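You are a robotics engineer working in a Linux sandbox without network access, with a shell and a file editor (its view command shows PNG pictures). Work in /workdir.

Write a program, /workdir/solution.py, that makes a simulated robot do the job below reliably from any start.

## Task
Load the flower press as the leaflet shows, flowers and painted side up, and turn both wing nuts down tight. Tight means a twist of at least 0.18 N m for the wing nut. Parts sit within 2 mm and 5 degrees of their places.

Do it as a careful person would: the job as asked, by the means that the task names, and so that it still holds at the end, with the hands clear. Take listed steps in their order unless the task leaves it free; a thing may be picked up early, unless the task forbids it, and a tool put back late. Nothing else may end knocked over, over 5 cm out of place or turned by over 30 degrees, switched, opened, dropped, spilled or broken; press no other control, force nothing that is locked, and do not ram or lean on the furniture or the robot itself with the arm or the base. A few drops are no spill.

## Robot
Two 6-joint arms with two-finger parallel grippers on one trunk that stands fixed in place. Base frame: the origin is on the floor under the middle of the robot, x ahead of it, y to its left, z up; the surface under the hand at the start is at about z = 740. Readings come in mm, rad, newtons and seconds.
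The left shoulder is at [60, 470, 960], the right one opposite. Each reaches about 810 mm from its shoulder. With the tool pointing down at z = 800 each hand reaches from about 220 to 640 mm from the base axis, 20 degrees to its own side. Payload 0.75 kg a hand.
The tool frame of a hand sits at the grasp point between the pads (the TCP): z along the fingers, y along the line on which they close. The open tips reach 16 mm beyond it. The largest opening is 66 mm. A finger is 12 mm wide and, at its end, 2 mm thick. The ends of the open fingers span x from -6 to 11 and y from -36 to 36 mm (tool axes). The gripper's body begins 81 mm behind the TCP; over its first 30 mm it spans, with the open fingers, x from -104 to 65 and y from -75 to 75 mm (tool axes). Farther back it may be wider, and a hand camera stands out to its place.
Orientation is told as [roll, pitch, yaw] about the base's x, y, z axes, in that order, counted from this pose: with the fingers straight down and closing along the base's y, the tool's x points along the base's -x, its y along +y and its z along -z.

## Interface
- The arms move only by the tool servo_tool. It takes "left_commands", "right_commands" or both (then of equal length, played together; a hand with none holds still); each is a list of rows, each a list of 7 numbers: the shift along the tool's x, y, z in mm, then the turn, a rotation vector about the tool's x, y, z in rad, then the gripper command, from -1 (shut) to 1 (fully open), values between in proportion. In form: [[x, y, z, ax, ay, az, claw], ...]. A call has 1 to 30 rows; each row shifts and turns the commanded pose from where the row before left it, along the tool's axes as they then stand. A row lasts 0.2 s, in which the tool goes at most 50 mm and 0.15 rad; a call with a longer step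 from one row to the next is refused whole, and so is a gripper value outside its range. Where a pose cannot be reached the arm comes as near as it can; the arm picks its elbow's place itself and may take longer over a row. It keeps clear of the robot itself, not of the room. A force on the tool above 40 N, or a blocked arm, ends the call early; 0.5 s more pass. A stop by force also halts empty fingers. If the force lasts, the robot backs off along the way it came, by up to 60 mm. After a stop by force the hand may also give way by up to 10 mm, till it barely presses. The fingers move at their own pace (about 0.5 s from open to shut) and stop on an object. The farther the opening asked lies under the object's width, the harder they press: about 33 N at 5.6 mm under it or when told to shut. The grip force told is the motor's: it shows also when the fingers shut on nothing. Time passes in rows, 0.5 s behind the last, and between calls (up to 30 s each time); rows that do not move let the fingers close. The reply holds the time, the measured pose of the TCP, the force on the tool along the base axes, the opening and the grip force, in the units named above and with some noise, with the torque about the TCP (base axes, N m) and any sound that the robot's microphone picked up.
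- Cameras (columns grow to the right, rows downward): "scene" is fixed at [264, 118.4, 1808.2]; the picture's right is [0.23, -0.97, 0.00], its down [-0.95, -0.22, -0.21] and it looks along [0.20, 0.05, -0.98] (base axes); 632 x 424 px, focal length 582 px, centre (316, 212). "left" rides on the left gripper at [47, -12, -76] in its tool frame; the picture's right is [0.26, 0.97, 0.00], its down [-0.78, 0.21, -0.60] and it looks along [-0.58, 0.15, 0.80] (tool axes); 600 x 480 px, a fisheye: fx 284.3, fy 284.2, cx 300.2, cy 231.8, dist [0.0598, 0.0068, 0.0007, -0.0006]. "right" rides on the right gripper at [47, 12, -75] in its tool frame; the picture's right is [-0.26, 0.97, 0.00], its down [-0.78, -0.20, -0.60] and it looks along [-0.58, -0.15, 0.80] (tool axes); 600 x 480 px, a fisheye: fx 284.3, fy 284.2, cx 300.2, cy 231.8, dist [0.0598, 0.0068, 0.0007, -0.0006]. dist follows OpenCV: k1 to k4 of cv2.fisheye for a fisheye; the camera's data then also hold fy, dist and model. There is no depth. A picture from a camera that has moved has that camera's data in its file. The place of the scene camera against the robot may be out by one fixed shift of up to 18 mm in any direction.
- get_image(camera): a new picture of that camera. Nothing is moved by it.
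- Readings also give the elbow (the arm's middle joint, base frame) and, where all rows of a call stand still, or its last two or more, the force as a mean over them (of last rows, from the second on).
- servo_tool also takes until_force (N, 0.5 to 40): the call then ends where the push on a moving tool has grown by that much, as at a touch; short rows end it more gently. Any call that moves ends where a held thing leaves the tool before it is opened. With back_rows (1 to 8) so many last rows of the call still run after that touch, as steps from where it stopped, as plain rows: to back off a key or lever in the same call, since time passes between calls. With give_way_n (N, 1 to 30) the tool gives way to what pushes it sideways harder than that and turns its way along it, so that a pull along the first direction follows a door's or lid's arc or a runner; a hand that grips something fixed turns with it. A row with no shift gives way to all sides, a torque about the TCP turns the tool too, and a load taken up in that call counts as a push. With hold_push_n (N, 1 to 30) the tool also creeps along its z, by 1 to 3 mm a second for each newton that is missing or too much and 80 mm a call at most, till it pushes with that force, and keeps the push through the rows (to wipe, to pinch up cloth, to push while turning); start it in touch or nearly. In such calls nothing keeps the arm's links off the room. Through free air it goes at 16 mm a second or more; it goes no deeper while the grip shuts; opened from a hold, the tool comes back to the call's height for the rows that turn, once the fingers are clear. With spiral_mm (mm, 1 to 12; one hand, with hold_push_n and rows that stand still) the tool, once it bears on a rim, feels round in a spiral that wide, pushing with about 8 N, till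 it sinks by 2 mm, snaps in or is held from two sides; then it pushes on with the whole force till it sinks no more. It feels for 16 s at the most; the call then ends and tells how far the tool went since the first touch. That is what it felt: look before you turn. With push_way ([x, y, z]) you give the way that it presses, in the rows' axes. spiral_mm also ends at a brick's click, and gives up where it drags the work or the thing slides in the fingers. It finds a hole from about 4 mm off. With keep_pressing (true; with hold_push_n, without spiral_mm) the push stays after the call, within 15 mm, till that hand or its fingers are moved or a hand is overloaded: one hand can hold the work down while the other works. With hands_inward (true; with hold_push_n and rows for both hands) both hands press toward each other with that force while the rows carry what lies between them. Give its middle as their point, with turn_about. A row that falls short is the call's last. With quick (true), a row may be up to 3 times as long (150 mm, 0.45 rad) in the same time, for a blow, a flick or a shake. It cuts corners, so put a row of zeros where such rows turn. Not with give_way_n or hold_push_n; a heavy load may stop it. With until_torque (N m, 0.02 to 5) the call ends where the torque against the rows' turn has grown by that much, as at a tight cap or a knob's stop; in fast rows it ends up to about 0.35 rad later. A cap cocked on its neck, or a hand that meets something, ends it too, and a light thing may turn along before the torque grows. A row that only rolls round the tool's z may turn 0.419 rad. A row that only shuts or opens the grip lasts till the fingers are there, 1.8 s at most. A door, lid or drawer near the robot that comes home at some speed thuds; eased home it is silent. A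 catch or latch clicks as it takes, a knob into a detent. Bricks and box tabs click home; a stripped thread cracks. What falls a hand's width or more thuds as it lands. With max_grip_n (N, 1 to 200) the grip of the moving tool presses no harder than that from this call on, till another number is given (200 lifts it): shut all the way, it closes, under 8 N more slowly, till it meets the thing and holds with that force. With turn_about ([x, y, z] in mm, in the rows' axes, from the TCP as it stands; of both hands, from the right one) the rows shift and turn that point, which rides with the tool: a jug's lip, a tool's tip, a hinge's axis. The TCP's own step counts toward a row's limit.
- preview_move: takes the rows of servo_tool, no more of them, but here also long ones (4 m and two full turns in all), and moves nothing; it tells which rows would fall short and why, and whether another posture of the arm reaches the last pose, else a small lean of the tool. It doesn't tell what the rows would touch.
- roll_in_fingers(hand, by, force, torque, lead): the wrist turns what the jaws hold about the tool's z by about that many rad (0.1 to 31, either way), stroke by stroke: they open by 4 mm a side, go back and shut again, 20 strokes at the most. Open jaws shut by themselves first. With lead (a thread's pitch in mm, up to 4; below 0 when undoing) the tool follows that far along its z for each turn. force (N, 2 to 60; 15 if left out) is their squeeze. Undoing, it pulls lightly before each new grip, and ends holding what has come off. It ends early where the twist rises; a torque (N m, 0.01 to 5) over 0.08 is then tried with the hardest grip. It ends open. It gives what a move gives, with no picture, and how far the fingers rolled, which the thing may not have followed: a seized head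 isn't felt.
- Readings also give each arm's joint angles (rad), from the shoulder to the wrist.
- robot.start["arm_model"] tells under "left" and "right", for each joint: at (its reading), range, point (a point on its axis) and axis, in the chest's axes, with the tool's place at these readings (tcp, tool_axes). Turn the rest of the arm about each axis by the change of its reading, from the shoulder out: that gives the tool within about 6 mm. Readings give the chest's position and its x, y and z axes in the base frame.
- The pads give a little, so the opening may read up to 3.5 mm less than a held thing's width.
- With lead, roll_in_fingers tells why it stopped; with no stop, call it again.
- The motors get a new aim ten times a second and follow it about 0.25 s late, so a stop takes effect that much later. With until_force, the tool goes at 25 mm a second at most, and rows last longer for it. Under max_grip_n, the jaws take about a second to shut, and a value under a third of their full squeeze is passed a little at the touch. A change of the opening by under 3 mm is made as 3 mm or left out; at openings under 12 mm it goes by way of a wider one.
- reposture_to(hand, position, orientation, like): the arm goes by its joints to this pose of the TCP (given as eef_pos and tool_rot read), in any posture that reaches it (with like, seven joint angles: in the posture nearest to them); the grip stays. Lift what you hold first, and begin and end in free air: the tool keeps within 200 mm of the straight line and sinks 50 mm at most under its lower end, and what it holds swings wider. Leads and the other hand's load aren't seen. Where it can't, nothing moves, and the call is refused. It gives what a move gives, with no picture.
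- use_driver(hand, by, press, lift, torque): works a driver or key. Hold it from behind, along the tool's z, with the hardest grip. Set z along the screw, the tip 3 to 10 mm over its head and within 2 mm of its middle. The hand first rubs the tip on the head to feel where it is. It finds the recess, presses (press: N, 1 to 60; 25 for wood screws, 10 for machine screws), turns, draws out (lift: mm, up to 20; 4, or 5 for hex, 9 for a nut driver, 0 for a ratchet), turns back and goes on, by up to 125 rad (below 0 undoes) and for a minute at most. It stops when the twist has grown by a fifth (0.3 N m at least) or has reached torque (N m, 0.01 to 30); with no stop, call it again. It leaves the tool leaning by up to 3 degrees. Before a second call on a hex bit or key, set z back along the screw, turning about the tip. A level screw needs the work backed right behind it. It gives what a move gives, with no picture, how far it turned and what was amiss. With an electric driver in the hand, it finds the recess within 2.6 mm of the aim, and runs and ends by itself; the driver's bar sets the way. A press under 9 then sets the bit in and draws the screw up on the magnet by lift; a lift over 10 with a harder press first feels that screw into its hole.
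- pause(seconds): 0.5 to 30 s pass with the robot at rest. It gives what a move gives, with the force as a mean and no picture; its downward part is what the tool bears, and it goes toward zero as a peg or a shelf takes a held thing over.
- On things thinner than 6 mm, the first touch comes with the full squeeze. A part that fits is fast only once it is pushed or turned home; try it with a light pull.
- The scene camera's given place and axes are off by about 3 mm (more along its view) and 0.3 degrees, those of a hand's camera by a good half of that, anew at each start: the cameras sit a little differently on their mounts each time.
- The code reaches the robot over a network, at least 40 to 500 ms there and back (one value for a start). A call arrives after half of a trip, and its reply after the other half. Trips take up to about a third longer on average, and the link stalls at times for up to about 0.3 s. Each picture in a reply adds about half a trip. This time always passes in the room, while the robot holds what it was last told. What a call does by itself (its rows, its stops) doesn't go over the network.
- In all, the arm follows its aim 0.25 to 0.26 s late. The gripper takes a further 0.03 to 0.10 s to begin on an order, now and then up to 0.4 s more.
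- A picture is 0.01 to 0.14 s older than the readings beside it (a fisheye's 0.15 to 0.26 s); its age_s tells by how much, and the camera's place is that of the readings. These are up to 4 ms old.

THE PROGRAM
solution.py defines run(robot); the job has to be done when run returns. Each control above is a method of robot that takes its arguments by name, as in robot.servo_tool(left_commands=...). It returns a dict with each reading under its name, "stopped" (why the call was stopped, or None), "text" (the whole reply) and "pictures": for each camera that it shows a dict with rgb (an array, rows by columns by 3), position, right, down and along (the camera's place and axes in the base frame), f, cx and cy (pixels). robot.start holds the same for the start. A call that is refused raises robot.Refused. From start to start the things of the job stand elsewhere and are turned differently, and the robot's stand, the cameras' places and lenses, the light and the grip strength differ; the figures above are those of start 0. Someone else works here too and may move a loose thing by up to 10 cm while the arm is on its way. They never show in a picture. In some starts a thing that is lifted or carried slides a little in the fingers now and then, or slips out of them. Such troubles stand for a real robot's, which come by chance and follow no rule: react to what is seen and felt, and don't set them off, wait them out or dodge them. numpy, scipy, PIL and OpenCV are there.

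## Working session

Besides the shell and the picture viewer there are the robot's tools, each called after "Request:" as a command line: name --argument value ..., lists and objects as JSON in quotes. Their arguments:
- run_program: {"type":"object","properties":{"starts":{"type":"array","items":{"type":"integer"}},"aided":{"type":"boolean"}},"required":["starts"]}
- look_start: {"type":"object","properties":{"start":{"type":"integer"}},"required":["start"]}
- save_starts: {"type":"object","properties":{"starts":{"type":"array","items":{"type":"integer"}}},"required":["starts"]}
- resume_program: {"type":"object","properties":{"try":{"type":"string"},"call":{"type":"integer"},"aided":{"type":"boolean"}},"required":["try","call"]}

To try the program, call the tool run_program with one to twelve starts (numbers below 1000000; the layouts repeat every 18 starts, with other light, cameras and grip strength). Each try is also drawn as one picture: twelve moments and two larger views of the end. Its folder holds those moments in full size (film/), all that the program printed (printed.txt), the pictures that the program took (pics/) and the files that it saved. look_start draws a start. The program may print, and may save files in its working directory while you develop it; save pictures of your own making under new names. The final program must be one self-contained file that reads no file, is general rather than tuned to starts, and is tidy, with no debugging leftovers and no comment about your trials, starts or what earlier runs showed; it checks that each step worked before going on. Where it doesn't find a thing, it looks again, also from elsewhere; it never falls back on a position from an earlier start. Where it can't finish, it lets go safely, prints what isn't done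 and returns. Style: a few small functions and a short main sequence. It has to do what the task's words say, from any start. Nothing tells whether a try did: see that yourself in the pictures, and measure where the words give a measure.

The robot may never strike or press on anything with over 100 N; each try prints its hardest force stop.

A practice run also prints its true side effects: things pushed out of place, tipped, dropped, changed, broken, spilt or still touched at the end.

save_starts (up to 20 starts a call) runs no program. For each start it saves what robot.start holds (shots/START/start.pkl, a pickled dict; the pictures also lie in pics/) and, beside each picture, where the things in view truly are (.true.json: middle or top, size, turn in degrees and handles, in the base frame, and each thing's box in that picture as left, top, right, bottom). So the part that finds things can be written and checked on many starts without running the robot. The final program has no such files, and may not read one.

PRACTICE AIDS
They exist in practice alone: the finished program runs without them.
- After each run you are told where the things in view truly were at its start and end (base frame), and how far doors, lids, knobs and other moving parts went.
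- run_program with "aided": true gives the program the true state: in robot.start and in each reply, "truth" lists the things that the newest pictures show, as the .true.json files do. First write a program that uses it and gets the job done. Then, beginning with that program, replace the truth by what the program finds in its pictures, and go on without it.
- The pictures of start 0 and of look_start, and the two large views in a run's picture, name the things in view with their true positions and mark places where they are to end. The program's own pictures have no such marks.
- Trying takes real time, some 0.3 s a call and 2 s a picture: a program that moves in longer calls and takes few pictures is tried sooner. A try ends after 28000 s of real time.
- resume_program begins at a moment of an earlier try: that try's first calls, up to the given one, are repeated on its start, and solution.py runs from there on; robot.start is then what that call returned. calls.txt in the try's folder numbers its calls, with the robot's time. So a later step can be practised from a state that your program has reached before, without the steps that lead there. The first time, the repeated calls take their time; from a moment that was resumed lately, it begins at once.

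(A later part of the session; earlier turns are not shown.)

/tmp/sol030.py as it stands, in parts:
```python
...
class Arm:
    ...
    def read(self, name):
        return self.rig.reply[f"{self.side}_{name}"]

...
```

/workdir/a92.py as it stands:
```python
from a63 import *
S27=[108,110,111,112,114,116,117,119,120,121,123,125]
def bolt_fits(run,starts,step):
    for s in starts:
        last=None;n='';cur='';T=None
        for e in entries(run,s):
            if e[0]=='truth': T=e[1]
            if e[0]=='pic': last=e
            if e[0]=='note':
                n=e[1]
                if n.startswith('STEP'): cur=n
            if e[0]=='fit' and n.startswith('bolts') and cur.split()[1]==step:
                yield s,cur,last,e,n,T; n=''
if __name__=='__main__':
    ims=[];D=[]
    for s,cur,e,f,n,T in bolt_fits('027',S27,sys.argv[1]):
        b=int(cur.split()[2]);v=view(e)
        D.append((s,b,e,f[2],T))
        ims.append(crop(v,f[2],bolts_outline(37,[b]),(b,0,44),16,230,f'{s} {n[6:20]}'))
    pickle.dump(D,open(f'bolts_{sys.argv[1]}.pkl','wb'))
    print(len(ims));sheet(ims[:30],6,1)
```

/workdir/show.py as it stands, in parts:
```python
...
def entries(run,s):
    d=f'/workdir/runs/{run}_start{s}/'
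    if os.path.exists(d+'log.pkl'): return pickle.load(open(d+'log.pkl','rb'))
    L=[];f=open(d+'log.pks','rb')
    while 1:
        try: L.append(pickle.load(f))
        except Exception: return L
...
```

```bash
cd /workdir; cat src/h_skills.py src/i_steps.py src/j_main.py
```

```text
# ---------------------------------------------------------------- handling things

DIP = np.eye(6)[1]


def refit(view, thing):
    """Measures a thing anew, near where it is thought to lie."""
    if thing.kind in THICKNESS:
        pose, _, matched = seek(view, [thing.pose], thing.outline, (10, 10, 3, .04, .04, .1), 8, radii=(10, 6, 3, 2, 2))
    else:
        rolls = (0, -.34, .34) if thing.kind == "nut" else (0,)
        pose, _, matched = seek(view, [thing.pose @ turn("z", roll) for roll in rolls], thing.outline, (3, 3, .5, .02, .02, .1), 6)
    note("refit", thing.kind, untwist(inv(thing.pose) @ pose) * (1, 1, 1, 1e3, 1e3, 1e3), round(matched, 2))
    record("fit", thing.stack or thing.kind, pose)
    if matched < FAIR[thing.kind]:
        raise Trouble(f"the {thing.kind} is not where it was")
    thing.pose = unrolled(pose) if thing.kind == "nut" else pose


def in_hand(arm):
    """Measures how the load sits in the fingers, in which it may have tipped; tells whether it was seen well."""
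    view, load, pinch = arm.look(), arm.load, arm.pose() @ shift(*PINCH)
    tilts = np.arange(-4, 5) * (.15 if load.kind == "nut" else .03) if load.kind != "washer" else (0,)
    guesses = [pinch @ turn("y", tilt) @ shift(*-PINCH) @ arm.held @ turn("z", roll)
               for tilt in tilts for roll in ((0, -.3, .3) if load.kind == "nut" else (0,))]
    if load.kind in THICKNESS:
        pose, _, matched = seek(view, guesses, load.outline, (2, 2, 2, .15, .15, .05), 5, pinch, radii=(8, 5, 3, 2, 2))
    else:
        pose, _, matched = seek(view, guesses, load.outline, (2, 1, .4, .02, .1, .02), 4, pinch)
        record("fit", load.kind, pose)
        pose = pose @ turn("z", -heading(inv(arm.pose() @ arm.held) @ pose))
    note("in hand", load.kind, untwist(inv(pinch) @ pose @ inv(arm.held) @ shift(*PINCH)) * (1, 1, 1, 1e3, 1e3, 1e3), round(matched, 2), arm.read("width"), (inv(arm.pose()) @ pose)[:3, 3])
    load.kind in THICKNESS and record("fit", load.kind, pose)
    if not arm.holds() or load.kind in THICKNESS and matched < FAIR[load.kind]:
        raise Trouble(f"the {load.kind} is not in the fingers")
    if matched > FAIR[load.kind]:
        arm.held = inv(arm.pose()) @ pose
    return matched > FAIR[load.kind]


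def take(job, arm, thing, grasp):
    """Shuts the fingers on a thing, measuring it on the way; for a low thing their tips rest on its ground."""
    job.use(arm).grip(grasp.opening)
    travel(arm, aloft(arm, thing.pose @ grasp.pose @ shift(z=-55), 0))
    for back, within in ((18, 3), (0, 1.2)):
        refit(arm.look(), thing)
        if arm.settle(thing.pose @ grasp.pose @ shift(z=-back), within, straight=True, pace=.4):
            raise Trouble(f"the hand was stopped on its way to the {thing.kind}")
    if thing.kind in STANCES and place(thing.pose @ grasp.pose, grasp.fingers)[:, 2].min() < thing.ground + 3:
        arm.move(shift(z=-3) @ thing.pose @ grasp.pose, straight=True, pace=.1, touching=True)
    arm.held = inv(arm.pose()) @ thing.pose
    note("at grasp", untwist(inv(thing.pose @ grasp.pose) @ arm.pose()) * (1, 1, 1, 1e3, 1e3, 1e3))
    arm.grip(0, FORCE[thing.kind])
    arm.grasp = grasp
    if not grasp.fits(arm.read("width")):
        note("width", arm.read("width"))
        raise Trouble(f"the fingers missed the {thing.kind}")


def pick(job, arm, thing, grasp):
    take(job, arm, thing, grasp)
    arm.load = thing
    if rise(arm, arm.pose()[2, 3] + 30):
        raise Trouble(f"the {thing.kind} did not come up")
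    in_hand(arm)


def release(arm):
    """Opens the fingers and draws them back."""
    arm.grip(arm.grasp.opening)
    arm.load = None
    arm.move(aloft(arm, arm.pose() @ shift(z=-50), 0), straight=True, pace=.5)


def set_down(arm, goal):
    thing = arm.load
    travel(arm, shift(z=25) @ goal @ inv(arm.held))
    in_hand(arm)
    arm.settle(shift(z=5) @ goal @ inv(arm.held), 2, straight=True, pace=.4)
    arm.move(shift(z=-.5) @ goal @ inv(arm.held), straight=True, pace=.15, touching=True)
    note("set down", untwist(inv(goal) @ arm.pose() @ arm.held) * (1, 1, 1, 1e3, 1e3, 1e3))
    release(arm)
    thing.pose = goal


def carry(job, arm, thing, grasp, goal):
    """Moves a thing to another place on the table."""
    pick(job, arm, thing, grasp)
    job.table.bare |= job.table.heights([], [thing]) <= TABLE
    set_down(arm, goal)
    thing.ground = TABLE


def move_nut(job, arm, nut, grasp, goal):
    carry(job, arm, nut, grasp, goal)
    job.things.remove(nut)
    found = find_small(job, arm, nut.spot(), ["nut"])
    job.things.append(nut)
    if not found:
        raise Trouble("the wing nut is not where it was put")
    nut.pose = found.pose


def measure_bolts(job, view, bolts):
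    """The pose of the press, measured finely by some of its bolts; a washer around one guides the search."""
    pose, outline = measure_press(job, view), bolts_outline(job.stack(), bolts)
    rough = pose
    if bolts[0] in job.washers:
        below = shift(-bolts[0], 0, -STACK - 2)
        pose = fit(view, washer_on(view, pose @ inv(below))[0] @ below, outline, (.25, .25, .01, 1e-4, 1e-4, 1e-4), (2, 2, 2))[0]
    else:
        yaws, slack, span = (np.arange(-2, 3) * .006, .008, 3.5) if len(bolts) == 2 else ((0,), .001, 6)
        pose = seek(view, [pose @ turn("z", yaw) for yaw in yaws], outline, (.5, .5, .1, .001, .001, slack), span, judge=outer_edge, tries=1)[0]
    note("bolts", untwist(inv(rough) @ pose) * (1, 1, 1, 1e3, 1e3, 1e3))
    record("fit", job.stack(), pose)
    job.press.pose = standing(pose)
    return pose


def line_up(arm, goal, holes):
    """Stops just above a pose, such that a dip of the shoulder alone takes the holes to their places."""
    targets = place(goal, holes)

    def miss(q):
        a, b = (place(arm.tool(q + dip * DIP), holes) for dip in (0, .01))
        return (a + (b - a) * (targets - a)[:, 2:] / (b - a)[:, 2:] - targets)[:, :2].ravel()

    arm.settle(arm.tool(arm.solve(goal) - .01 * DIP), 1.5, pace=.3)
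    for attempt in range(20):
        q = arm.joints()
        error = miss(q)
        if abs(error).max() < .25 + .025 * attempt:
            break
        slopes = np.stack([miss(q + 1e-4 * e) - error for e in np.eye(6)[3:]], 1) / 1e-4
        q[3:] -= np.linalg.lstsq(slopes, error, rcond=.05)[0]
        arm.move(arm.tool(q))
    note("lined up", attempt, error, (place(arm.pose(), holes) - targets)[:, 2])


def thread_on(arm, goal, holes):
    """Lowers the load's holes over the bolts' tips, which they meet at goal; tells whether they went on."""
    line_up(arm, goal @ inv(arm.held), place(arm.held, holes))
    q, level = arm.joints(), arm.solve(goal @ inv(arm.held))[1]
    for dip in (.015, .026, .036):
        q[1] = level + dip
        arm.move(arm.tool(q), pace=.04, touching=True)
        in_hand(arm)
        sunk = (place(goal, holes) - place(arm.pose() @ arm.held, holes))[:, 2]
        note("SUNK", arm.load.kind, sunk, dip, arm.read("contact_force"))
        if sunk.min() > {"nut": 1, "washer": 3.5}.get(arm.load.kind, 2.5):
            return True
    return False


def fit_on(job, arm, thing, grasp, goal, bolts):
    """Fetches a part and threads it on bolts. The hand measures them from where it brings the part; first, if that hides them."""
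    depth = THICKNESS.get(thing.kind, 2 * (thing.kind == "washer"))
    on_tips = inv(job.press.pose) @ goal
    on_tips[2, 3] = BOLT_LENGTH - .5 + depth
    if thing.kind in THICKNESS:
        job.use(arm).grip(66)
        travel(arm, shift(z=6) @ job.press.pose @ on_tips @ grasp.pose)
        goal = measure_bolts(job, arm.look(), bolts) @ on_tips
        pick(job, arm, thing, grasp)
    else:
        pick(job, arm, thing, grasp)
        travel(arm, aloft(arm, job.press.pose @ on_tips @ inv(arm.held) @ shift(z=-45), 0))
        goal = measure_bolts(job, arm.look(), bolts) @ on_tips
    travel(arm, shift(z=12) @ goal @ inv(arm.held))
    if not in_hand(arm) or not thread_on(arm, goal, [(bolt - np.mean(bolts), 0, -depth) for bolt in bolts]):
        raise Trouble(f"the {thing.kind} did not go onto the press")


def slide_down(job, arm, top):
    """Lowers the load along the bolts until its top is at a height above the base, and lets it go."""
    depth = (arm.pose() @ arm.held)[2, 3] - RESTING["base"] - top
    arm.move(shift(z=-depth) @ arm.pose(), straight=True, pace=.2, touching=True)
    if arm.load.kind in THICKNESS and arm.holds():
        in_hand(arm)
    job.things.remove(arm.load)
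    release(arm)


def tamp(arm, over):
    """Pushes a washer that hangs on its bolt down with the fingertips; over is a pose of the hand with the bolt between them."""
    goal = shift(z=RESTING["base"] + STACK + 6 - place(over, PINCH)[2]) @ over
    arm.grip(11)
    arm.settle(shift(z=22) @ goal, straight=True, pace=.4)
    arm.move(goal, straight=True, pace=.15, touching=True)
    release(arm)


def steady(job, arm):
    """Holds the painted board by its end."""
    look_at_press(job, arm)
    goal = must(end_hold(arm, job.press.pose), "hold of the press")
    arm.grip(66)
    travel(arm, goal @ shift(z=-25))
    if arm.settle(goal, 1.5, straight=True, pace=.4) or abs(arm.grip(0, FORCE["board"]) - 54) > 3:
        raise Trouble("the fingers missed the board")
    arm.send([arm.aim + .015 * DIP] * 2)


def stroke(arm, step):
    """Pushes the wings round with the fingers' edges; tells whether the twist rose well beyond that at which the nut still turned."""
    arm.grip(20)
    aim, careful, limit, torque = arm.aim + .008 * DIP, 0, TIGHT, 0
    while torque < limit and arm.aim[5] < (2.5 if careful > 0 else 2.1):
        before = arm.joints()[5]
        stopped = arm.roll(aim, arm.aim[5] + .02 if careful > 0 else min(arm.aim[5] + 15 * step, 2.2), step, until_torque=.17)
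        torque = arm.read("torque")[2]
        (stopped or torque > .25) and status(arm, "roll")
        careful = 6 if stopped or torque > .3 else careful - 1
        if arm.joints()[5] - before > .016:
            limit = np.clip(torque + .3, TIGHT, TIGHT + .2)
    arm.roll(aim, arm.joints()[5] - .3, .1)
    arm.grip(48)
    arm.roll(aim - .008 * DIP, -1.7, .4)
    return torque >= limit


# ---------------------------------------------------------------- the steps of the job

def stand_nuts(job):
    """Stands the wing nuts that can be reached on their hubs, out of the press's way; a far one is first drawn nearer."""
    for nut in [nut for nut in job.all("nut") for _ in range(4)]:
        if nut.pose[2, 2] < .7 or Thing("base", job.site).covers(nut.pose[:3, 3], 15):
            chosen = (plan(job, [nut], lambda nut: nut_places(job, nut, True, job.arms))
                      or plan(job, [nut], lambda nut: nut_places(job, nut, False, job.arms)))
            if chosen:
                move_nut(job, *chosen)


def clear_site(job):
    """Chooses where the press is to be loaded, and gets the wing nuts ready beside it."""
    job.site = must(next(iter(work_places(job, [*job.all("nut"), job.press])), None), "the base to a bare place")[1]
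    stand_nuts(job)


def bring_base(job):
    """Carries the base by a bolt, in two goes if need be, to where both hands reach it well, and calibrates both arms on it."""
    base, places = job.press, work_places(job, [job.press])
    for _ in range(2):
        goals = [(cost + (1 - flip * pose[:3, 0] @ base.pose[:3, 0]) / 2, pose @ turn("z", np.arccos(flip)))
                 for cost, pose in places for flip in (1, -1)]
        arm, _, grasp, goal = must(plan(job, [base], lambda base: goals), "the base")
        carry(job, arm, base, grasp, goal)
        measure_press(job, look_at(job, arm, goal[:3, 3], 130))
        job.site = standing(goal)
        if any(np.allclose(pose, job.site) for cost, pose in places if cost < places[0][0] + .6):
            break
    for arm in sorted(job.arms, key=lambda other: other is not arm):
        arm.sightings = [sighting for sighting in arm.sightings if sighting[0] != "base"]
        study(arm, look_at(job, arm, base.pose[:3, 3], 130))
    calibrate(job.arms)


def slide_back(job):
    """Slides the press back to its place, if it has been dragged or moved to where a hand cannot work on it."""
    if norm((job.press.pose - job.site)[:2, 3]) > 25 or len(job.strokes) == 2 and not workable(job, shift(-1) @ job.press.pose):
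        arm, press, grasp, goal = must(plan(job, [job.press], lambda press: [(0, job.site)]), "the press")
        take(job, arm, press, grasp)
        arm.settle(goal @ inv(arm.held), 2, straight=True, pace=.3)
        press.pose = standing(arm.pose() @ arm.held)
        release(arm)
        look_at_press(job, arm)


def add_layer(job, kind):
    top = job.stack() + THICKNESS[kind] + (2 if kind == "board" else 5)
    goals = [(0, job.press.pose @ flat(0, 0, top, flip)) for flip in (0, np.pi)]
    arm, *chosen = must(plan(job, job.all(kind), lambda plate: goals), f"the {kind}")
    fit_on(job, arm, *chosen, BOLTS)
    slide_down(job, arm, top)
    job.layers.append(kind)
    job.press.stack = job.stack()
    measure_press(job, arm.look())


def add_washer(job, bolt):
    goals = [(0, job.press.pose @ flat(bolt, 0, STACK + 7, yaw)) for yaw in np.radians(np.arange(0, 360, 15))]
    arm, *chosen = must(plan(job, job.all("washer"), lambda washer: goals), "a washer")
    fit_on(job, arm, *chosen, [bolt])
    over = arm.pose()
    slide_down(job, arm, STACK + 7)
    for least in (.7, .65, .5):
        view = arm.look()
        if washer_on(view, seat(job, view, bolt))[1] > least:
            return job.washers.append(bolt)
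        tamp(arm, over)
    raise Trouble("the washer does not lie around its bolt")


def nut_to_bolt(job, bolt):
    """A plan to bring a standing wing nut to a bolt with the hand upright."""
    holds = [Grasp((PINCH[0] * side, 0, 12), 33, 0, 90 + 90 * side) for side in (1, -1)]
    goals = [(0, job.press.pose @ flat(bolt, 0, BOLT_LENGTH, yaw)) for yaw in np.radians(np.arange(0, 360, 30))]
    return plan(job, [nut for nut in job.all("nut") if nut.pose[2, 2] > .7], lambda nut: goals, lambda nut: holds)


def start_nut(job, bolt):
    """Sets a wing nut on a bolt and turns it on, held by its wings' tips and pressed down."""
    stand_nuts(job)
    if not nut_to_bolt(job, bolt):
        move_nut(job, *must(plan(job, job.all("nut"), lambda nut: nut_places(job, nut, True, sides(job, bolt)[:1])), "a wing nut"))
    arm, nut, grasp, goal = must(nut_to_bolt(job, bolt), "a wing nut")
    fit_on(job, arm, nut, grasp, goal @ turn("z", arm.solve(goal @ grasp.pose)[5] + 2.4), [bolt])
    q = arm.joints()
    arm.roll(q + sag(q) + .025 * DIP, 2.5, .1)
    status(arm, "started")
    arm.send([arm.joints() + sag(arm.joints())] * 2)
    note("FOOT", (inv(job.press.pose) @ arm.pose() @ arm.held)[:3, 3], truth(arm))
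    job.things.remove(nut)
    job.strokes[bolt] = 0
    release(arm)
    view = arm.look()
    if nut_on(view, seat(job, view, bolt))[1] < FAIR["nut"]:
        raise Trouble("the wing nut is not on its bolt")
    note("truth", truth(arm))
    look_at_press(job, arm)


def tighten(job, bolt):
    """Turns a wing nut down with the hand on its side, while the other hand keeps the press from turning along."""
    arm, other = sides(job, bolt)
    steady(job, other)
    job.busy = [arm, other]
    over = place(job.press.pose, (bolt, 0, STACK + 52))
    arm.grip(48)
    travel(arm, hand(*over, bearing(arm, over) + 1.7))
    nut, stops = seat(job, arm.look(), bolt), 0
    while (left := STROKES - job.strokes[bolt]) > -8:
        nut, shown = nut_on(arm.look(), shift(*nut[:2, 3], RESTING["base"] + STACK + 1), [max(left, 0) / 2])
        note("truth", truth(arm))
        if shown < .3:
            raise Trouble("the wing nut is not on its bolt")
        across = (hand(*nut[:2, 3], over[2] - 30 + max(left / 2 - 3, 0), heading(nut) + quarter) for quarter in (-np.pi / 2, np.pi / 2))
        if arm.settle(min(across, key=lambda pose: abs(arm.solve(pose)[5] + 1.1)), 1.5, straight=True, pace=.6):
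            raise Trouble("the hand was stopped on its way to the wing nut")
        job.strokes[bolt] += 1
        stops = stops + 1 if stroke(arm, .14 if left > 3 else .04) else 0
        if stops == 2:
            note("TIGHT after", job.strokes[bolt])
            if left > 3:
                raise Trouble("the wing nut stuck before it was down")
            job.tight.append(bolt)
            return let_go(job)
    take_nut_off(job, arm, bolt)


def take_nut_off(job, arm, bolt):
    """Puts a wing nut that turns without taking the thread back on the table."""
    let_go(job)
    view = arm.look()
    job.things.append(Thing("nut", nut_on(view, seat(job, view, bolt))[0], ground=RESTING["base"] + STACK))
    del job.strokes[bolt]
    stand_nuts(job)


def let_go(job):
    """Puts back what a hand still holds, and lifts the hands clear."""
    for arm in job.busy:
        with suppress(Trouble):
            if arm.holds():
                set_down(arm, arm.load.pose)
        arm.grip(66 if arm.load else min(arm.read("width") + 12, 66))
        arm.load = None
        rise(arm)


def steps_left(job):
    """The leaflet's steps that are still to do, in their order: words, function and argument."""
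    return ([(f"lay on the {kind}", add_layer, kind) for kind in LAYERS[len(job.layers):]]
            + [(words, step, bolt) for words, step, done in (("put on a washer", add_washer, job.washers),
                                                             ("start a wing nut", start_nut, job.strokes),
                                                             ("tighten a wing nut", tighten, job.tight))
               for bolt in BOLTS if bolt not in done])


def next_step(job):
    for _, step, argument in steps_left(job)[:1]:
        note("STEP", step.__name__, argument, "t", job.rig.reply["time"], "call", job.rig.calls)
        slide_back(job)
        step(job, argument)


def attempt(job, step):
    """Does a step; where it goes wrong, frees the hands, looks over the table anew and tries again."""
    for job.mishaps in range(6):
        step is next_step or note("STEP", step.__name__, "- t", job.rig.reply["time"], "call", job.rig.calls)
        save(job)
        try:
            if job.mishaps and step is not survey:
                take_stock(job)
            step(job)
            return True
        except (Trouble, job.rig.robot.Refused) as why:
            note("TROUBLE", why)
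            print(f"Trouble: {why}.")
            let_go(job)
    return False


def main(robot):
    job = Job(robot)
    if all(attempt(job, step) for step in (survey, clear_site, bring_base)):
        for _ in range(24):
            if not steps_left(job) or not attempt(job, next_step):
                break
    job.use(None)
    left = [words for words, _, _ in steps_left(job)]
    note("END", job.rig.reply["time"], left)
    print("Not done: " + "; ".join(left) + "." if left else "The press is loaded and both wing nuts are tight.")
```

```bash
cd /workdir; cat exp/dbg.py exp/all.py exp/res.py ed.py; ls runs; ls runs/030_start143
```

```text
import pickle
def record(*a):
    if a[0] == "pic": a = a[:3] + ({**a[3], "rgb": cv2.imencode(".png", a[3]["rgb"])[1]},) + a[4:]
    with open("log.pks", "ab") as f: pickle.dump(a, f)
def note(*a):
    record("note", " ".join(map(str, a)))
    with open("notes.txt", "a") as f: print(*a, file=f)
def save(job):
    state = dict(things=[(t.kind, t.pose, None, 0, 0, t.ground) for t in job.things], tight=list(job.tight), washers=list(job.washers), strokes=dict(job.strokes), bare=job.table.bare, layers=list(job.layers),
                 site=getattr(job, "site", None), busy=[a.side for a in job.busy], arms=[(a.errors, a.aim, a.claw, a.sightings) for a in job.arms])
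    pickle.dump(state, open(f"state_{job.arms[0].rig.calls}.pkl", "wb"))
def restore(job, path):
    state = pickle.load(open(path, "rb"))
    job.things = [Thing(*t) for t in state["things"]]
    job.washers, job.strokes = state.get("washers", []), state.get("strokes", {})
    job.table.bare, job.layers, job.site = state["bare"], state["layers"], state["site"]
    job.tight = state.get("tight", [])
    for t in job.all("base"): t.stack, t.pose = job.stack(), standing(t.pose)
    job.busy = [a for a in job.arms if a.side in state["busy"]]
    for a, (errors, aim, claw, sightings) in zip(job.arms, state["arms"]):
        a.adjust(errors); a.aim, a.claw, a.sightings = aim, claw, sightings
class Counting:
    def __init__(self, robot, rig): self.robot, self.rig, self.start = robot, rig, robot.start
    def __getattr__(self, name):
        if name == "Refused": return self.robot.Refused
        def call(**arguments):
            self.rig.calls += 1
            reply = getattr(self.robot, name)(**arguments)
            if name == "get_image": record("truth", reply.get("truth"), self.rig.calls, reply.get("time"))
            return reply
        return call
_init = Rig.__init__
def _counting(self, robot): self.calls = 0; _init(self, Counting(robot, self))
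Rig.__init__ = _counting
np.set_printoptions(precision=2, suppress=True, linewidth=200)
def run(robot):
    import traceback
    try: body(robot)
    except Exception: note(traceback.format_exc()); print("EXCEPTION, see notes")
def status(arm, tag):
    r = arm.rig.reply
    lag = (arm.aim - arm.joints() - sag(arm.joints())) * 1e3
    note("  ", tag, "t", r["time"], "lag", lag[[1, 5]].round(), "q5", arm.joints()[5].round(2), "Tz", arm.read("torque")[2], "w", arm.read("width"), arm.read("grip_force"),
         (r["stopped"] or "")[:70], [t for t in r["text"].split("\n") if not t.startswith(("time", "left", "right", "chest", "stopped"))] or "")
def truth(arm):
    return [(t["centre"], t["yaw"]) for t in arm.rig.reply.get("truth", []) if "nut" in t["name"] and t["centre"][2] > 780 or "base" in t["name"]]


body = main


def body(robot):
    job = Job(robot)
    restore(job, STATE)
    before(job)
    for _ in range(24):
        if not steps_left(job) or not attempt(job, next_step):
            break
    job.use(None)
    note("END", job.rig.reply["time"], [w for w, _, _ in steps_left(job)])
def sub(f,a,b,n=1):
    s=open(f).read(); assert a in s,(f,a); open(f,'w').write(s.replace(a,b) if n==0 else s.replace(a,b,n))
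def between(f,a,b,new):
    s=open(f).read();i=s.index(a);j=s.index(b,i) if b else len(s);open(f,'w').write(s[:i]+new+s[j:])
K,C,D,E,F,G,H,I,J=[f'/workdir/src/{x}.py' for x in('a0_const','c_see','d_find','e_arm','f_survey','g_plan','h_skills','i_steps','j_main')]
002_start16
003_start7
004_start7
005_start7
006_start0
006_start7
007_start1
007_start2
007_start3
007_start4
008_start7
009_start0
009_start12
009_start13
009_start15
009_start3
009_start5
009_start6
009_start9
010_start0
010_start10
011_start1
012_start1
013_start1
013_start13
014_start13
015_start1
015_start13
016_start11
016_start13
016_start4
016_start8
017_start8
018_start8
019_start8
020_start8
021_start8
022_start8
023_start8
024_start8
025_start8
026_start0
026_start1
026_start10
026_start14
026_start2
026_start4
026_start5
026_start6
026_start7
026_start9
027_start108
027_start110
027_start111
027_start112
027_start114
027_start116
027_start117
027_start119
027_start120
027_start121
027_start123
027_start125
028_start119
029_start119
030_start126
030_start127
030_start129
030_start131
030_start132
030_start133
030_start135
030_start136
030_start139
030_start140
030_start142
030_start143
031_start131
calls.txt
film
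film.png
log.pks
notes.txt
pics
printed.txt
solution.py
state_0.pkl
state_1043.pkl
state_1132.pkl
state_1218.pkl
state_124.pkl
state_1327.pkl
state_150.pkl
state_187.pkl
state_228.pkl
state_263.pkl
state_295.pkl
state_327.pkl
state_366.pkl
state_400.pkl
state_434.pkl
state_462.pkl
state_486.pkl
state_578.pkl
state_606.pkl
state_93.pkl
state_938.pkl
```

```bash
cd /workdir
cat > a120.py <<'E'
import sys,re,glob
for d in sorted(glob.glob(f'runs/{sys.argv[1]}_start*')):
    L=open(d+'/notes.txt').read().split('\n')
    prev=None; out=[]; n=0
    for l in L:
        if l.startswith('STEP tighten'): out.append('\n  '+l[:40]); prev=None
        if l.startswith('nut '): prev=None; n+=1
        if l.startswith('TIGHT') or l.startswith('TROUBLE') and out: out.append(' | '+l)
        m=re.search(r'roll t ([\d.]+) lag \[\s*(\S+)\s+(\S+)\s*\] q5 (\S+) Tz (\S+) w (\S+) (\S+) (.*)',l)
        if m:
            t,_,lag,q5,tz,w,g,rest=m.groups(); tz=float(tz); q5=float(q5)
            if prev and prev[0]>=.45 and tz<prev[0]-.15: out.append(f' [{prev[0]}->{tz} dq {q5-prev[1]:.2f} w {prev[2]}->{w} g {g} {rest[:14].strip()}]')
            prev=(tz,q5,w)
    print(d,''.join(out))
E
python a120.py 030
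```

```text
runs/030_start126 
  STEP tighten -70 t 1342.5 call 595 [0.45->0.29 dq 0.04 w 21.9->21.3 g 6.5 ] [0.66->0.5 dq 0.03 w 22.0->22.2 g 9.9 ] [0.72->0.56 dq 0.02 w 22.4->22.4 g 9.5 ] [0.72->0.56 dq 0.03 w 23.0->23.2 g 14.1 ] | TIGHT after 13
  STEP tighten 70 t 1868.7 call 842 | TROUBLE found no way to take hold of the press
  STEP tighten 70 t 1979.7 call 886 | TIGHT after 14
runs/030_start127 
  STEP tighten -70 t 1335.5 call 657 [0.82->0.37 dq 0.12 w 22.6->23.0 g 9.3 ] [0.46->0.3 dq 0.02 w 23.7->22.4 g 7.6 ] [0.5->0.01 dq 0.05 w 22.2->20.2 g 0.0 stopped in row] | TROUBLE the wing nut is not on its bolt
  STEP tighten -70 t 1878.6 call 960 | TIGHT after 14
  STEP tighten 70 t 1975.7 call 1009 | TIGHT after 14
runs/030_start129 
  STEP tighten -70 t 1352.9 call 642 [0.51->0.32 dq 0.02 w 23.1->23.1 g 10.8 ] [0.69->0.49 dq 0.03 w 25.5->25.0 g 12.8 ] | TIGHT after 13
  STEP tighten 70 t 1812.2 call 881 | TROUBLE found no way to take hold of the press
  STEP tighten 70 t 1923.8 call 925 | TIGHT after 14
runs/030_start131 
  STEP tighten -70 t 1184.8 call 609 | TIGHT after 13
  STEP tighten 70 t 1548.9 call 775 [0.51->0.33 dq 0.03 w 21.2->21.2 g 9.2 ] [0.72->0.56 dq 0.03 w 22.0->22.0 g 14.6 ] | TIGHT after 13
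runs/030_start132 
runs/030_start133 
runs/030_start135 
runs/030_start136 
  STEP tighten -70 t 1928.1 call 884 [0.78->0.6 dq 0.04 w 22.1->22.1 g 8.0 ] | TIGHT after 13
  STEP tighten 70 t 2382.8 call 1130 | TIGHT after 14
runs/030_start139 
  STEP tighten -70 t 1239.0 call 572 [0.56->0.04 dq 0.02 w 21.6->20.9 g 3.0 stopped in row] | TIGHT after 13
  STEP tighten 70 t 1705.0 call 801 | TIGHT after 14
runs/030_start140 
  STEP tighten -70 t 2867.3 call 1339 | TIGHT after 14
  STEP tighten 70 t 3297.8 call 1516 | TIGHT after 14
runs/030_start142 
  STEP tighten -70 t 2362.4 call 1134 [0.57->0.35 dq 0.02 w 22.9->22.9 g 9.6 ] [0.6->0.4 dq 0.02 w 22.6->22.6 g 10.3 ] [0.73->0.39 dq 0.04 w 22.3->22.6 g 8.3 ] | TIGHT after 13
  STEP tighten 70 t 2799.3 call 1389 | TIGHT after 14
runs/030_start143 
  STEP tighten -70 t 1376.6 call 606 [0.59->0.28 dq 0.06 w 21.4->22.6 g 10.1 ] [0.52->0.27 dq 0.02 w 21.0->21.1 g 6.7 ] [0.5->0.26 dq 0.06 w 21.4->22.7 g 9.6 ] | TROUBLE the press is not where it was
  STEP tighten -70 t 2311.3 call 983 | TROUBLE the arm was stopped on its way
  STEP tighten -70 t 2559.8 call 1084 | TROUBLE the wing nut is not on its bolt
  STEP tighten -70 t 2780.6 call 1177 | TROUBLE the wing nut is not on its bolt
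  STEP tighten -70 t 2986.5 call 1263 | TROUBLE the wing nut is not on its bolt
  STEP tighten -70 t 3236.7 call 1372 | TROUBLE the wing nut is not on its bolt
```

```bash
cd /workdir; awk '/STEP tighten -70 t 1376/,/STEP tighten -70 t 2311/' runs/030_start143/notes.txt | grep -v "^truth\|^stopped" | cut -c1-170 | head -120
```

```text
STEP tighten -70 t 1376.6 call 606
press [-0.11 -0.2  -0.22  0.34 -0.68  0.91] 0.68
press [ 0.01 -0.35 -0.02 -0.86 -1.22 -4.97] 0.56
nut [0.3 0.7 5.9] 2.61 0.82
nut [-0.2 -0.2  6. ] 1.35 0.6
nut [-1.  -0.1  5.5] 1.35 0.58
nut [-0.6 -0.   5. ] 1.35 0.65
nut [-0.3 -0.2  4.7] 1.33 0.64
nut [-0.5  0.2  3.8] 1.38 0.59
nut [-0.  -0.1  3.3] 1.36 0.54
nut [ 0.  -0.3  3. ] 1.37 0.6
nut [-0.2  0.1  2.8] 1.39 0.62
nut [ 0.  -0.   1.6] 1.39 0.58
nut [-0.1  0.   1.4] 1.37 0.58
nut [-0.2 -0.1  1.4] 1.38 0.63
nut [-0.4  0.2  0.1] 1.38 0.5
   roll t 1755.9 lag [6. 7.] q5 2.19 Tz 0.26 w 20.3 2.9  
nut [-0.1 -0.6  0.2] 1.39 0.56
   roll t 1788.3 lag [25.  0.] q5 -0.2 Tz 0.09 w 21.1 5.4 stopped in row 13 (right hand): the torque grew by the amount asked; t 
   roll t 1789.5 lag [14. 20.] q5 -0.2 Tz 0.32 w 21.0 4.2  
   roll t 1790.9 lag [14. 34.] q5 -0.19 Tz 0.44 w 21.0 5.3  
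   roll t 1792.3 lag [14. 36.] q5 -0.18 Tz 0.59 w 21.4 6.6  
   roll t 1794.8 lag [14. 20.] q5 -0.12 Tz 0.28 w 22.6 10.1  
   roll t 1796.6 lag [15. 17.] q5 -0.1 Tz 0.38 w 22.7 10.5  
   roll t 1797.8 lag [15. 24.] q5 -0.08 Tz 0.39 w 22.7 10.3  
   roll t 1799.1 lag [15. 27.] q5 -0.07 Tz 0.35 w 22.7 10.9  
   roll t 1800.4 lag [16. 29.] q5 -0.05 Tz 0.36 w 23.0 11.7  
   roll t 1801.6 lag [16. 28.] q5 -0.03 Tz 0.42 w 23.2 12.2  
   roll t 1802.9 lag [16. 30.] q5 -0.01 Tz 0.44 w 23.4 13.0  
   roll t 1804.2 lag [16. 31.] q5 0.01 Tz 0.47 w 23.5 13.0  
   roll t 1805.5 lag [16. 30.] q5 0.03 Tz 0.43 w 23.7 13.3  
   roll t 1806.8 lag [15. 30.] q5 0.05 Tz 0.44 w 23.8 13.7  
   roll t 1808.0 lag [16. 31.] q5 0.07 Tz 0.43 w 23.8 14.4  
   roll t 1809.3 lag [17. 29.] q5 0.09 Tz 0.43 w 24.0 14.5  
   roll t 1810.5 lag [16. 25.] q5 0.11 Tz 0.42 w 24.2 14.7  
   roll t 1811.8 lag [16. 24.] q5 0.13 Tz 0.38 w 23.8 14.1  
   roll t 1813.1 lag [17. 24.] q5 0.16 Tz 0.39 w 23.5 12.9  
   roll t 1814.4 lag [17. 23.] q5 0.18 Tz 0.33 w 23.0 11.7  
   roll t 1815.6 lag [16. 24.] q5 0.19 Tz 0.38 w 23.0 11.8  
   roll t 1816.9 lag [17. 24.] q5 0.22 Tz 0.39 w 23.0 11.8  
   roll t 1819.4 lag [17. 25.] q5 0.25 Tz 0.4 w 23.0 11.8  
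   roll t 1821.9 lag [17. 13.] q5 0.31 Tz 0.29 w 22.7 10.4  
   roll t 1823.2 lag [16. 26.] q5 0.31 Tz 0.31 w 22.7 11.1  
   roll t 1824.5 lag [17. 17.] q5 0.34 Tz 0.29 w 22.6 10.7  
   roll t 1825.7 lag [17. 29.] q5 0.35 Tz 0.35 w 22.6 9.5  
   roll t 1828.4 lag [17. 21.] q5 0.4 Tz 0.33 w 21.4 5.5  
   roll t 1829.6 lag [18. 27.] q5 0.41 Tz 0.33 w 21.1 5.3  
nut [-0.   5.2  0.3] 0.88 0.42
   roll t 1884.3 lag [25.  0.] q5 0.49 Tz 0.01 w 18.4 0.0 stopped in row 16 (right hand): the held thing left the tool; the comm 
nut [ 5.   3.5 -0. ] 0.64 0.35
nut [-1.4  5.1 -0. ] 2.2 0.35
   roll t 1992.5 lag [26.  0.] q5 -0.82 Tz 0.03 w 20.2 4.1 stopped in row 17 (right hand): the torque grew by the amount asked; t 
   roll t 1995.0 lag [32. 25.] q5 -0.81 Tz 0.34 w 20.3 4.9  
   roll t 1996.3 lag [33. 31.] q5 -0.79 Tz 0.5 w 20.6 6.4  
   roll t 1997.5 lag [33. 40.] q5 -0.78 Tz 0.52 w 21.0 6.7  
   roll t 1998.8 lag [32. 32.] q5 -0.76 Tz 0.27 w 21.1 6.7  
   roll t 2000.1 lag [26.  0.] q5 -0.72 Tz 0.21 w 20.2 3.8 stopped in row 2 (right hand): the held thing left the tool; the comma 
   roll t 2011.8 lag [26.  0.] q5 -0.24 Tz 0.12 w 20.3 5.1 stopped in row 13 (right hand): the torque grew by the amount asked; t 
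   roll t 2013.1 lag [31. 18.] q5 -0.24 Tz 0.36 w 20.3 4.2  
   roll t 2014.4 lag [31. 30.] q5 -0.23 Tz 0.46 w 20.5 5.3  
   roll t 2015.7 lag [30. 32.] q5 -0.22 Tz 0.51 w 21.0 7.1  
   roll t 2017.0 lag [30. 45.] q5 -0.21 Tz 0.68 w 21.1 7.7  
   roll t 2018.2 lag [31. 52.] q5 -0.2 Tz 0.73 w 21.6 8.3  
   roll t 2019.5 lag [32. 63.] q5 -0.19 Tz 0.94 w 21.9 10.5  
nut [-4.8 -0.2  0.3] 0.73 0.39
   roll t 2045.4 lag [26.  0.] q5 -0.21 Tz 0.02 w 21.0 3.5 stopped in row 9 (right hand): the torque grew by the amount asked; th 
   roll t 2047.9 lag [12. 23.] q5 -0.19 Tz 0.35 w 21.0 4.0  
   roll t 2049.2 lag [13. 28.] q5 -0.18 Tz 0.48 w 21.3 4.9  
   roll t 2050.4 lag [14. 37.] q5 -0.17 Tz 0.5 w 21.4 5.7  
   roll t 2053.0 lag [14. 20.] q5 -0.11 Tz 0.26 w 22.7 9.6  
   roll t 2054.8 lag [14. 12.] q5 -0.08 Tz 0.27 w 23.0 10.4  
   roll t 2056.0 lag [13. 17.] q5 -0.07 Tz 0.29 w 23.0 11.3  
   roll t 2057.4 lag [15. 22.] q5 -0.05 Tz 0.32 w 23.2 11.3  
   roll t 2058.7 lag [15. 18.] q5 -0.03 Tz 0.31 w 23.5 12.0  
   roll t 2061.2 lag [14. 13.] q5 0.02 Tz 0.28 w 23.7 12.7  
nut [ 4.8  4.4 -0.1] 0.7 0.32
   roll t 2107.8 lag [12. 12.] q5 0.16 Tz 0.29 w 22.1 13.0  
   roll t 2109.1 lag [26.  0.] q5 0.17 Tz -0.03 w 20.2 0.1 stopped in row 1 (right hand): the held thing left the tool; the comma 
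nut [ 4.9  4.1 -0.3] 0.91 0.41
press [12.12 -3.48  0.03 -0.72 -0.23 58.28] 0.39
TROUBLE the press is not where it was
press [ 0.37 -0.36  0.33 -0.23 -2.88 -9.22] 0.72
nut [ 0.8 -0.1  0.2] -2.29 0.64
press [-4.43  0.59 -0.1   0.31 -1.63  8.7 ] 0.61
nut [ 5.9 -1.1  5.8] 2.77 0.77
groups {} [('base', 0.7, 272.0, 71.0, 754.0)]
STEP tighten -70 t 2311.3 call 983
```

```bash
cd /workdir; awk '/STEP tighten 70 t 1705/,/END/' runs/030_start139/notes.txt | grep -v "^truth\|^stopped" | cut -c1-150 | tail -45;  awk '/STEP tighten 70 t 2382/,/END/' runs/030_start136/notes.txt | grep -v "^truth\|^stopped" | cut -c1-150 | tail -35
```

```text
STEP tighten 70 t 1705.0 call 801
press [ -1.03   2.47   0.28  -0.74  -0.21 -66.21] 0.68
press [ 0.56 -0.71 -0.05 -0.19  0.29 -8.29] 0.63
nut [0.7 0.9 6.1] 1.8 0.71
nut [ 1.  -0.3  5.8] 2.21 0.66
nut [0.3 0.2 4.9] 2.22 0.6
nut [ 0.1 -0.1  4.6] 2.15 0.6
nut [0.1 0.3 4.3] 2.18 0.64
nut [ 0.1 -0.2  3.8] 2.22 0.63
nut [0.1 0.2 3.1] 2.16 0.63
nut [-0.1 -0.2  2.7] 2.2 0.61
nut [-0.1  0.   2.2] 2.24 0.62
nut [-0.1  0.1  1.6] 2.27 0.59
nut [-0.4 -0.   1.6] 2.25 0.65
nut [0.2 0.3 0.9] 2.28 0.6
nut [0.2 0.2 0.4] 2.3 0.62
   roll t 2098.1 lag [24.  0.] q5 0.11 Tz 0.11 w 21.6 6.7 stopped in row 5 (left hand): the torque grew by the amount asked; the 
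   roll t 2099.3 lag [13. 27.] q5 0.1 Tz 0.41 w 21.6 5.6  
   roll t 2100.5 lag [13. 39.] q5 0.11 Tz 0.49 w 21.6 6.7  
   roll t 2102.2 lag [13. 23.] q5 0.15 Tz 0.35 w 22.6 9.9  
   roll t 2103.5 lag [14. 38.] q5 0.15 Tz 0.53 w 22.3 9.2  
   roll t 2104.7 lag [13. 53.] q5 0.16 Tz 0.77 w 22.3 10.4  
nut [1.1 0.1 0.3] 1.29 0.66
   roll t 2133.8 lag [24.  0.] q5 0.11 Tz 0.12 w 21.4 7.0 stopped in row 11 (left hand): the torque grew by the amount asked; th 
   roll t 2135.1 lag [11. 16.] q5 0.11 Tz 0.42 w 21.1 6.3  
   roll t 2136.3 lag [11. 33.] q5 0.11 Tz 0.57 w 21.1 6.8  
   roll t 2137.5 lag [11. 35.] q5 0.13 Tz 0.62 w 21.6 7.9  
   roll t 2138.7 lag [12. 47.] q5 0.14 Tz 0.72 w 21.6 8.4  
   roll t 2139.9 lag [12. 46.] q5 0.16 Tz 0.82 w 22.3 10.2  
   roll t 2141.2 lag [12. 56.] q5 0.17 Tz 0.94 w 22.6 11.2  
TIGHT after 14
END 2171.3 []
STEP tighten 70 t 2382.8 call 1130
press [  0.87   2.55   0.15  -0.08   0.2  -44.29] 0.7
press [ 0.5  -0.51  0.    0.23  0.09 -1.81] 0.73
nut [0.8 0.9 6.2] 1.79 0.68
nut [1.2 0.4 5.8] 2.13 0.58
nut [0.4 0.1 5.3] 2.12 0.61
nut [ 0.3 -0.2  4.7] 2.11 0.62
nut [-0.4 -0.1  4.1] 2.11 0.62
nut [0.2 0.3 3.9] 2.12 0.67
nut [0.5 0.2 3.4] 2.13 0.62
nut [0.4 0.  2.7] 2.12 0.61
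nut [-0.3 -0.4  2.4] 2.14 0.59
nut [0.2 0.4 1.9] 2.13 0.64
nut [ 0.4 -0.   1.7] 2.18 0.57
nut [0.3 0.1 1. ] 2.19 0.51
nut [-0.2  0.3  0.8] 2.22 0.57
   roll t 2743.1 lag [24.  0.] q5 -0.02 Tz 0.18 w 21.2 5.3 stopped in row 17 (left hand): the torque grew by the amount asked; th 
   roll t 2744.2 lag [ 8. 13.] q5 -0.01 Tz 0.26 w 21.0 5.1  
   roll t 2745.6 lag [ 7. 24.] q5 -0.01 Tz 0.35 w 21.2 5.5  
   roll t 2746.7 lag [ 8. 26.] q5 0.01 Tz 0.46 w 21.6 6.4  
   roll t 2747.7 lag [ 7. 34.] q5 0.02 Tz 0.6 w 21.8 7.6  
   roll t 2749.3 lag [ 8. 34.] q5 0.04 Tz 0.68 w 22.3 10.7  
   roll t 2750.4 lag [ 9. 50.] q5 0.05 Tz 0.84 w 22.5 10.8  
   roll t 2751.5 lag [ 9. 52.] q5 0.07 Tz 0.97 w 22.7 11.9  
nut [-1.2  1.5  0.7] 1.3 0.7
   roll t 2777.9 lag [23.  0.] q5 -0.01 Tz 0.11 w 21.2 4.7 stopped in row 10 (left hand): the torque grew by the amount asked; th 
   roll t 2780.1 lag [10. 23.] q5 0.01 Tz 0.31 w 21.2 4.1  
   roll t 2781.2 lag [10. 30.] q5 0.02 Tz 0.42 w 21.4 5.3  
   roll t 2782.8 lag [10. 33.] q5 0.04 Tz 0.54 w 21.8 10.1  
   roll t 2783.9 lag [11. 47.] q5 0.05 Tz 0.79 w 21.8 9.9  
   roll t 2785.1 lag [10. 51.] q5 0.06 Tz 0.83 w 22.3 10.7  
   roll t 2786.2 lag [10. 58.] q5 0.07 Tz 0.96 w 22.5 12.8  
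TIGHT after 14
END 2815.0 []
```

```bash
cd /workdir; sed -n '760,775p' runs/030_start143/calls.txt | cut -c1-400; cat runs/030_start143/printed.txt | tail -20 | cut -c1-300; cat a117.py | head -40
```

```text
760 1793.5 s servo_tool
761 1794.8 s servo_tool
762 1796.6 s servo_tool
763 1797.8 s servo_tool
764 1799.1 s servo_tool
765 1800.4 s servo_tool
766 1801.6 s servo_tool
767 1802.9 s servo_tool
768 1804.2 s servo_tool
769 1805.5 s servo_tool
770 1806.8 s servo_tool
771 1808.0 s servo_tool
772 1809.3 s servo_tool
773 1810.5 s servo_tool
774 1811.8 s servo_tool
775 1813.1 s servo_tool
Trouble: the press is not where it was.
Trouble: the arm was stopped on its way.
Trouble: the wing nut is not on its bolt.
Trouble: the wing nut is not on its bolt.
Trouble: the wing nut is not on its bolt.
Trouble: the wing nut is not on its bolt.
Not done: tighten a wing nut; tighten a wing nut.
from a92 import *
S30=[126,127,129,131,136,139,140,142,143]
for s in S30:
    L=[e for e in entries('030',s) if e[0] in('note','truth')]
    cur=None;seq={-70:[],70:[]}
    for e in L:
        if e[0]=='note' and e[1].startswith('STEP'):
            w=e[1].split(); cur=int(w[2]) if w[1]=='tighten' else None
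        if e[0]=='truth' and cur and e[1]:
            b=[t for t in e[1] if 'base' in t['name']]
            N=sorted([t for t in e[1] if 'wing' in t['name'] and t['centre'][2]>790],key=lambda t:t['centre'][1])
            if b and len(N)==2:
                for k,t in zip((-70,70),N):
                    y=(t['yaw']-b[0]['yaw'])%360
                    if not seq[k] or abs(seq[k][-1][0]-y)>1.5: seq[k].append((y,t['centre'][2]))
    for k in seq:
        y=np.array([a for a,_ in seq[k]]);d=(-np.diff(y)+10)%360-10
        print(s,k,'total turns',round(d.sum()/360,2),d.round().astype(int).tolist(),'z',seq[k][0][1],seq[k][-1][1])
```

```bash
cd /workdir; cat > a121.py <<'E'
from a92 import *
import sys
s,c0,c1=map(int,sys.argv[2:5])
for e in entries(sys.argv[1],s):
    if e[0]=='truth' and e[1] and c0<=e[2]<=c1:
        print(e[2],round(e[3]),[(t['name'][:9],t['centre'],t['yaw']) for t in e[1] if any(k in t['name'] for k in('base','wing','board'))])
E
python a121.py 030 143 730 860 | cut -c1-330; echo;  python a121.py 030 136 1180 1260 | cut -c1-330
```

```text
Traceback (most recent call last):
  File "/workdir/a121.py", line 6, in <module>
    print(e[2],round(e[3]),[(t['name'][:9],t['centre'],t['yaw']) for t in e[1] if any(k in t['name'] for k in('base','wing','board'))])
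               ~~~~~^^^^^^
TypeError: type NoneType doesn't define __round__ method
Traceback (most recent call last):
  File "/workdir/a121.py", line 6, in <module>
    print(e[2],round(e[3]),[(t['name'][:9],t['centre'],t['yaw']) for t in e[1] if any(k in t['name'] for k in('base','wing','board'))])
               ~~~~~^^^^^^
TypeError: type NoneType doesn't define __round__ method
```

```bash
cd /workdir; sed -i 's/round(e\[3\]),//' a121.py; python a121.py 030 143 730 860 | cut -c1-330; echo;  python a121.py 030 136 1180 1260 | cut -c1-330
```

```text
734 [('press bas', [271.0, 37.0, 771.0], -89.0), ('cardboard', [271.0, 36.0, 776.0], -88.0), ('cardboard', [270.0, 37.0, 763.0], 92.0), ('cardboard', [271.0, 38.0, 756.0], -89.0), ('cardboard', [270.0, 38.0, 770.0], -88.0), ('painted b', [271.0, 36.0, 784.0], -88.0), ('wing nut', [269.0, 107.0, 807.0], -116.0), ('wing nut', [272
747 [('press bas', [270.0, 37.0, 771.0], -89.0), ('cardboard', [271.0, 37.0, 776.0], -88.0), ('cardboard', [270.0, 37.0, 763.0], 91.0), ('cardboard', [270.0, 38.0, 756.0], -89.0), ('cardboard', [270.0, 38.0, 770.0], -89.0), ('painted b', [270.0, 36.0, 784.0], -88.0), ('wing nut', [269.0, 107.0, 807.0], -116.0), ('wing nut', [272
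801 [('press bas', [269.0, 47.0, 771.0], -89.0), ('cardboard', [269.0, 46.0, 777.0], -89.0), ('cardboard', [269.0, 47.0, 763.0], 91.0), ('cardboard', [269.0, 48.0, 756.0], -90.0), ('cardboard', [268.0, 48.0, 770.0], -89.0), ('painted b', [269.0, 46.0, 784.0], -89.0), ('wing nut', [268.0, 117.0, 807.0], -117.0), ('wing nut', [269
822 [('press bas', [274.0, 55.0, 771.0], -88.0), ('cardboard', [274.0, 54.0, 777.0], -88.0), ('cardboard', [273.0, 55.0, 763.0], 92.0), ('cardboard', [273.0, 56.0, 756.0], -88.0), ('cardboard', [273.0, 56.0, 770.0], -88.0), ('painted b', [273.0, 54.0, 785.0], -88.0), ('wing nut', [271.0, 125.0, 807.0], -115.0), ('wing nut', [276
837 [('press bas', [275.0, 60.0, 771.0], -88.0), ('cardboard', [275.0, 59.0, 777.0], -88.0), ('cardboard', [274.0, 60.0, 763.0], 93.0), ('cardboard', [274.0, 61.0, 756.0], -88.0), ('cardboard', [274.0, 61.0, 770.0], -88.0), ('painted b', [274.0, 59.0, 785.0], -87.0), ('wing nut', [272.0, 130.0, 807.0], -115.0), ('wing nut', [277

1187 [('press bas', [273.0, -2.0, 771.0], 90.0), ('cardboard', [272.0, -2.0, 777.0], -90.0), ('cardboard', [272.0, -2.0, 756.0], 90.0), ('cardboard', [272.0, -3.0, 770.0], -90.0), ('cardboard', [272.0, -1.0, 763.0], -90.0), ('painted b', [273.0, -3.0, 785.0], 91.0), ('wing nut', [272.0, -72.0, 801.0], 120.0), ('wing nut', [273.0
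1195 [('press bas', [273.0, -2.0, 771.0], 90.0), ('cardboard', [272.0, -2.0, 777.0], -90.0), ('cardboard', [272.0, -2.0, 756.0], 90.0), ('cardboard', [272.0, -3.0, 770.0], -90.0), ('cardboard', [272.0, -1.0, 763.0], -90.0), ('painted b', [273.0, -3.0, 785.0], 91.0), ('wing nut', [272.0, -72.0, 801.0], 120.0), ('wing nut', [273.0
1203 [('press bas', [273.0, -2.0, 771.0], 90.0), ('cardboard', [272.0, -2.0, 777.0], -90.0), ('cardboard', [272.0, -2.0, 756.0], 90.0), ('cardboard', [272.0, -3.0, 770.0], -90.0), ('cardboard', [272.0, -1.0, 763.0], -90.0), ('painted b', [273.0, -3.0, 785.0], 91.0), ('wing nut', [272.0, -72.0, 801.0], 120.0), ('wing nut', [273.0
1211 [('press bas', [273.0, -2.0, 771.0], 90.0), ('cardboard', [272.0, -2.0, 777.0], -90.0), ('cardboard', [272.0, -2.0, 756.0], 90.0), ('cardboard', [272.0, -2.0, 770.0], -90.0), ('cardboard', [272.0, -1.0, 763.0], -90.0), ('painted b', [273.0, -3.0, 785.0], 91.0), ('wing nut', [272.0, -72.0, 801.0], 120.0), ('wing nut', [273.0
1219 [('press bas', [273.0, -2.0, 771.0], 90.0), ('cardboard', [272.0, -2.0, 777.0], -90.0), ('cardboard', [272.0, -2.0, 756.0], 90.0), ('cardboard', [272.0, -2.0, 770.0], -90.0), ('cardboard', [272.0, -1.0, 763.0], -90.0), ('painted b', [273.0, -3.0, 785.0], 91.0), ('wing nut', [273.0, -72.0, 801.0], 120.0), ('wing nut', [273.0
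1232 [('press bas', [273.0, -2.0, 771.0], 90.0), ('cardboard', [272.0, -1.0, 777.0], -90.0), ('cardboard', [272.0, -2.0, 756.0], 90.0), ('cardboard', [272.0, -2.0, 770.0], -90.0), ('cardboard', [272.0, -1.0, 763.0], -90.0), ('painted b', [273.0, -3.0, 785.0], 91.0), ('wing nut', [272.0, -72.0, 801.0], 120.0), ('wing nut', [273.0
1245 [('press bas', [273.0, -2.0, 771.0], 90.0), ('cardboard', [272.0, -1.0, 776.0], -90.0), ('cardboard', [272.0, -2.0, 756.0], 89.0), ('cardboard', [272.0, -2.0, 770.0], -90.0), ('cardboard', [272.0, -1.0, 763.0], -90.0), ('painted b', [273.0, -3.0, 784.0], 90.0), ('wing nut', [273.0, -72.0, 801.0], 120.0), ('wing nut', [273.0
1259 [('press bas', [273.0, -1.0, 771.0], 89.0), ('cardboard', [272.0, -1.0, 776.0], -90.0), ('cardboard', [272.0, -2.0, 756.0], 89.0), ('cardboard', [272.0, -2.0, 770.0], -91.0), ('cardboard', [272.0, 0.0, 763.0], -90.0), ('painted b', [273.0, -2.0, 784.0], 90.0), ('wing nut', [272.0, -71.0, 801.0], 120.0), ('wing nut', [274.0,
```

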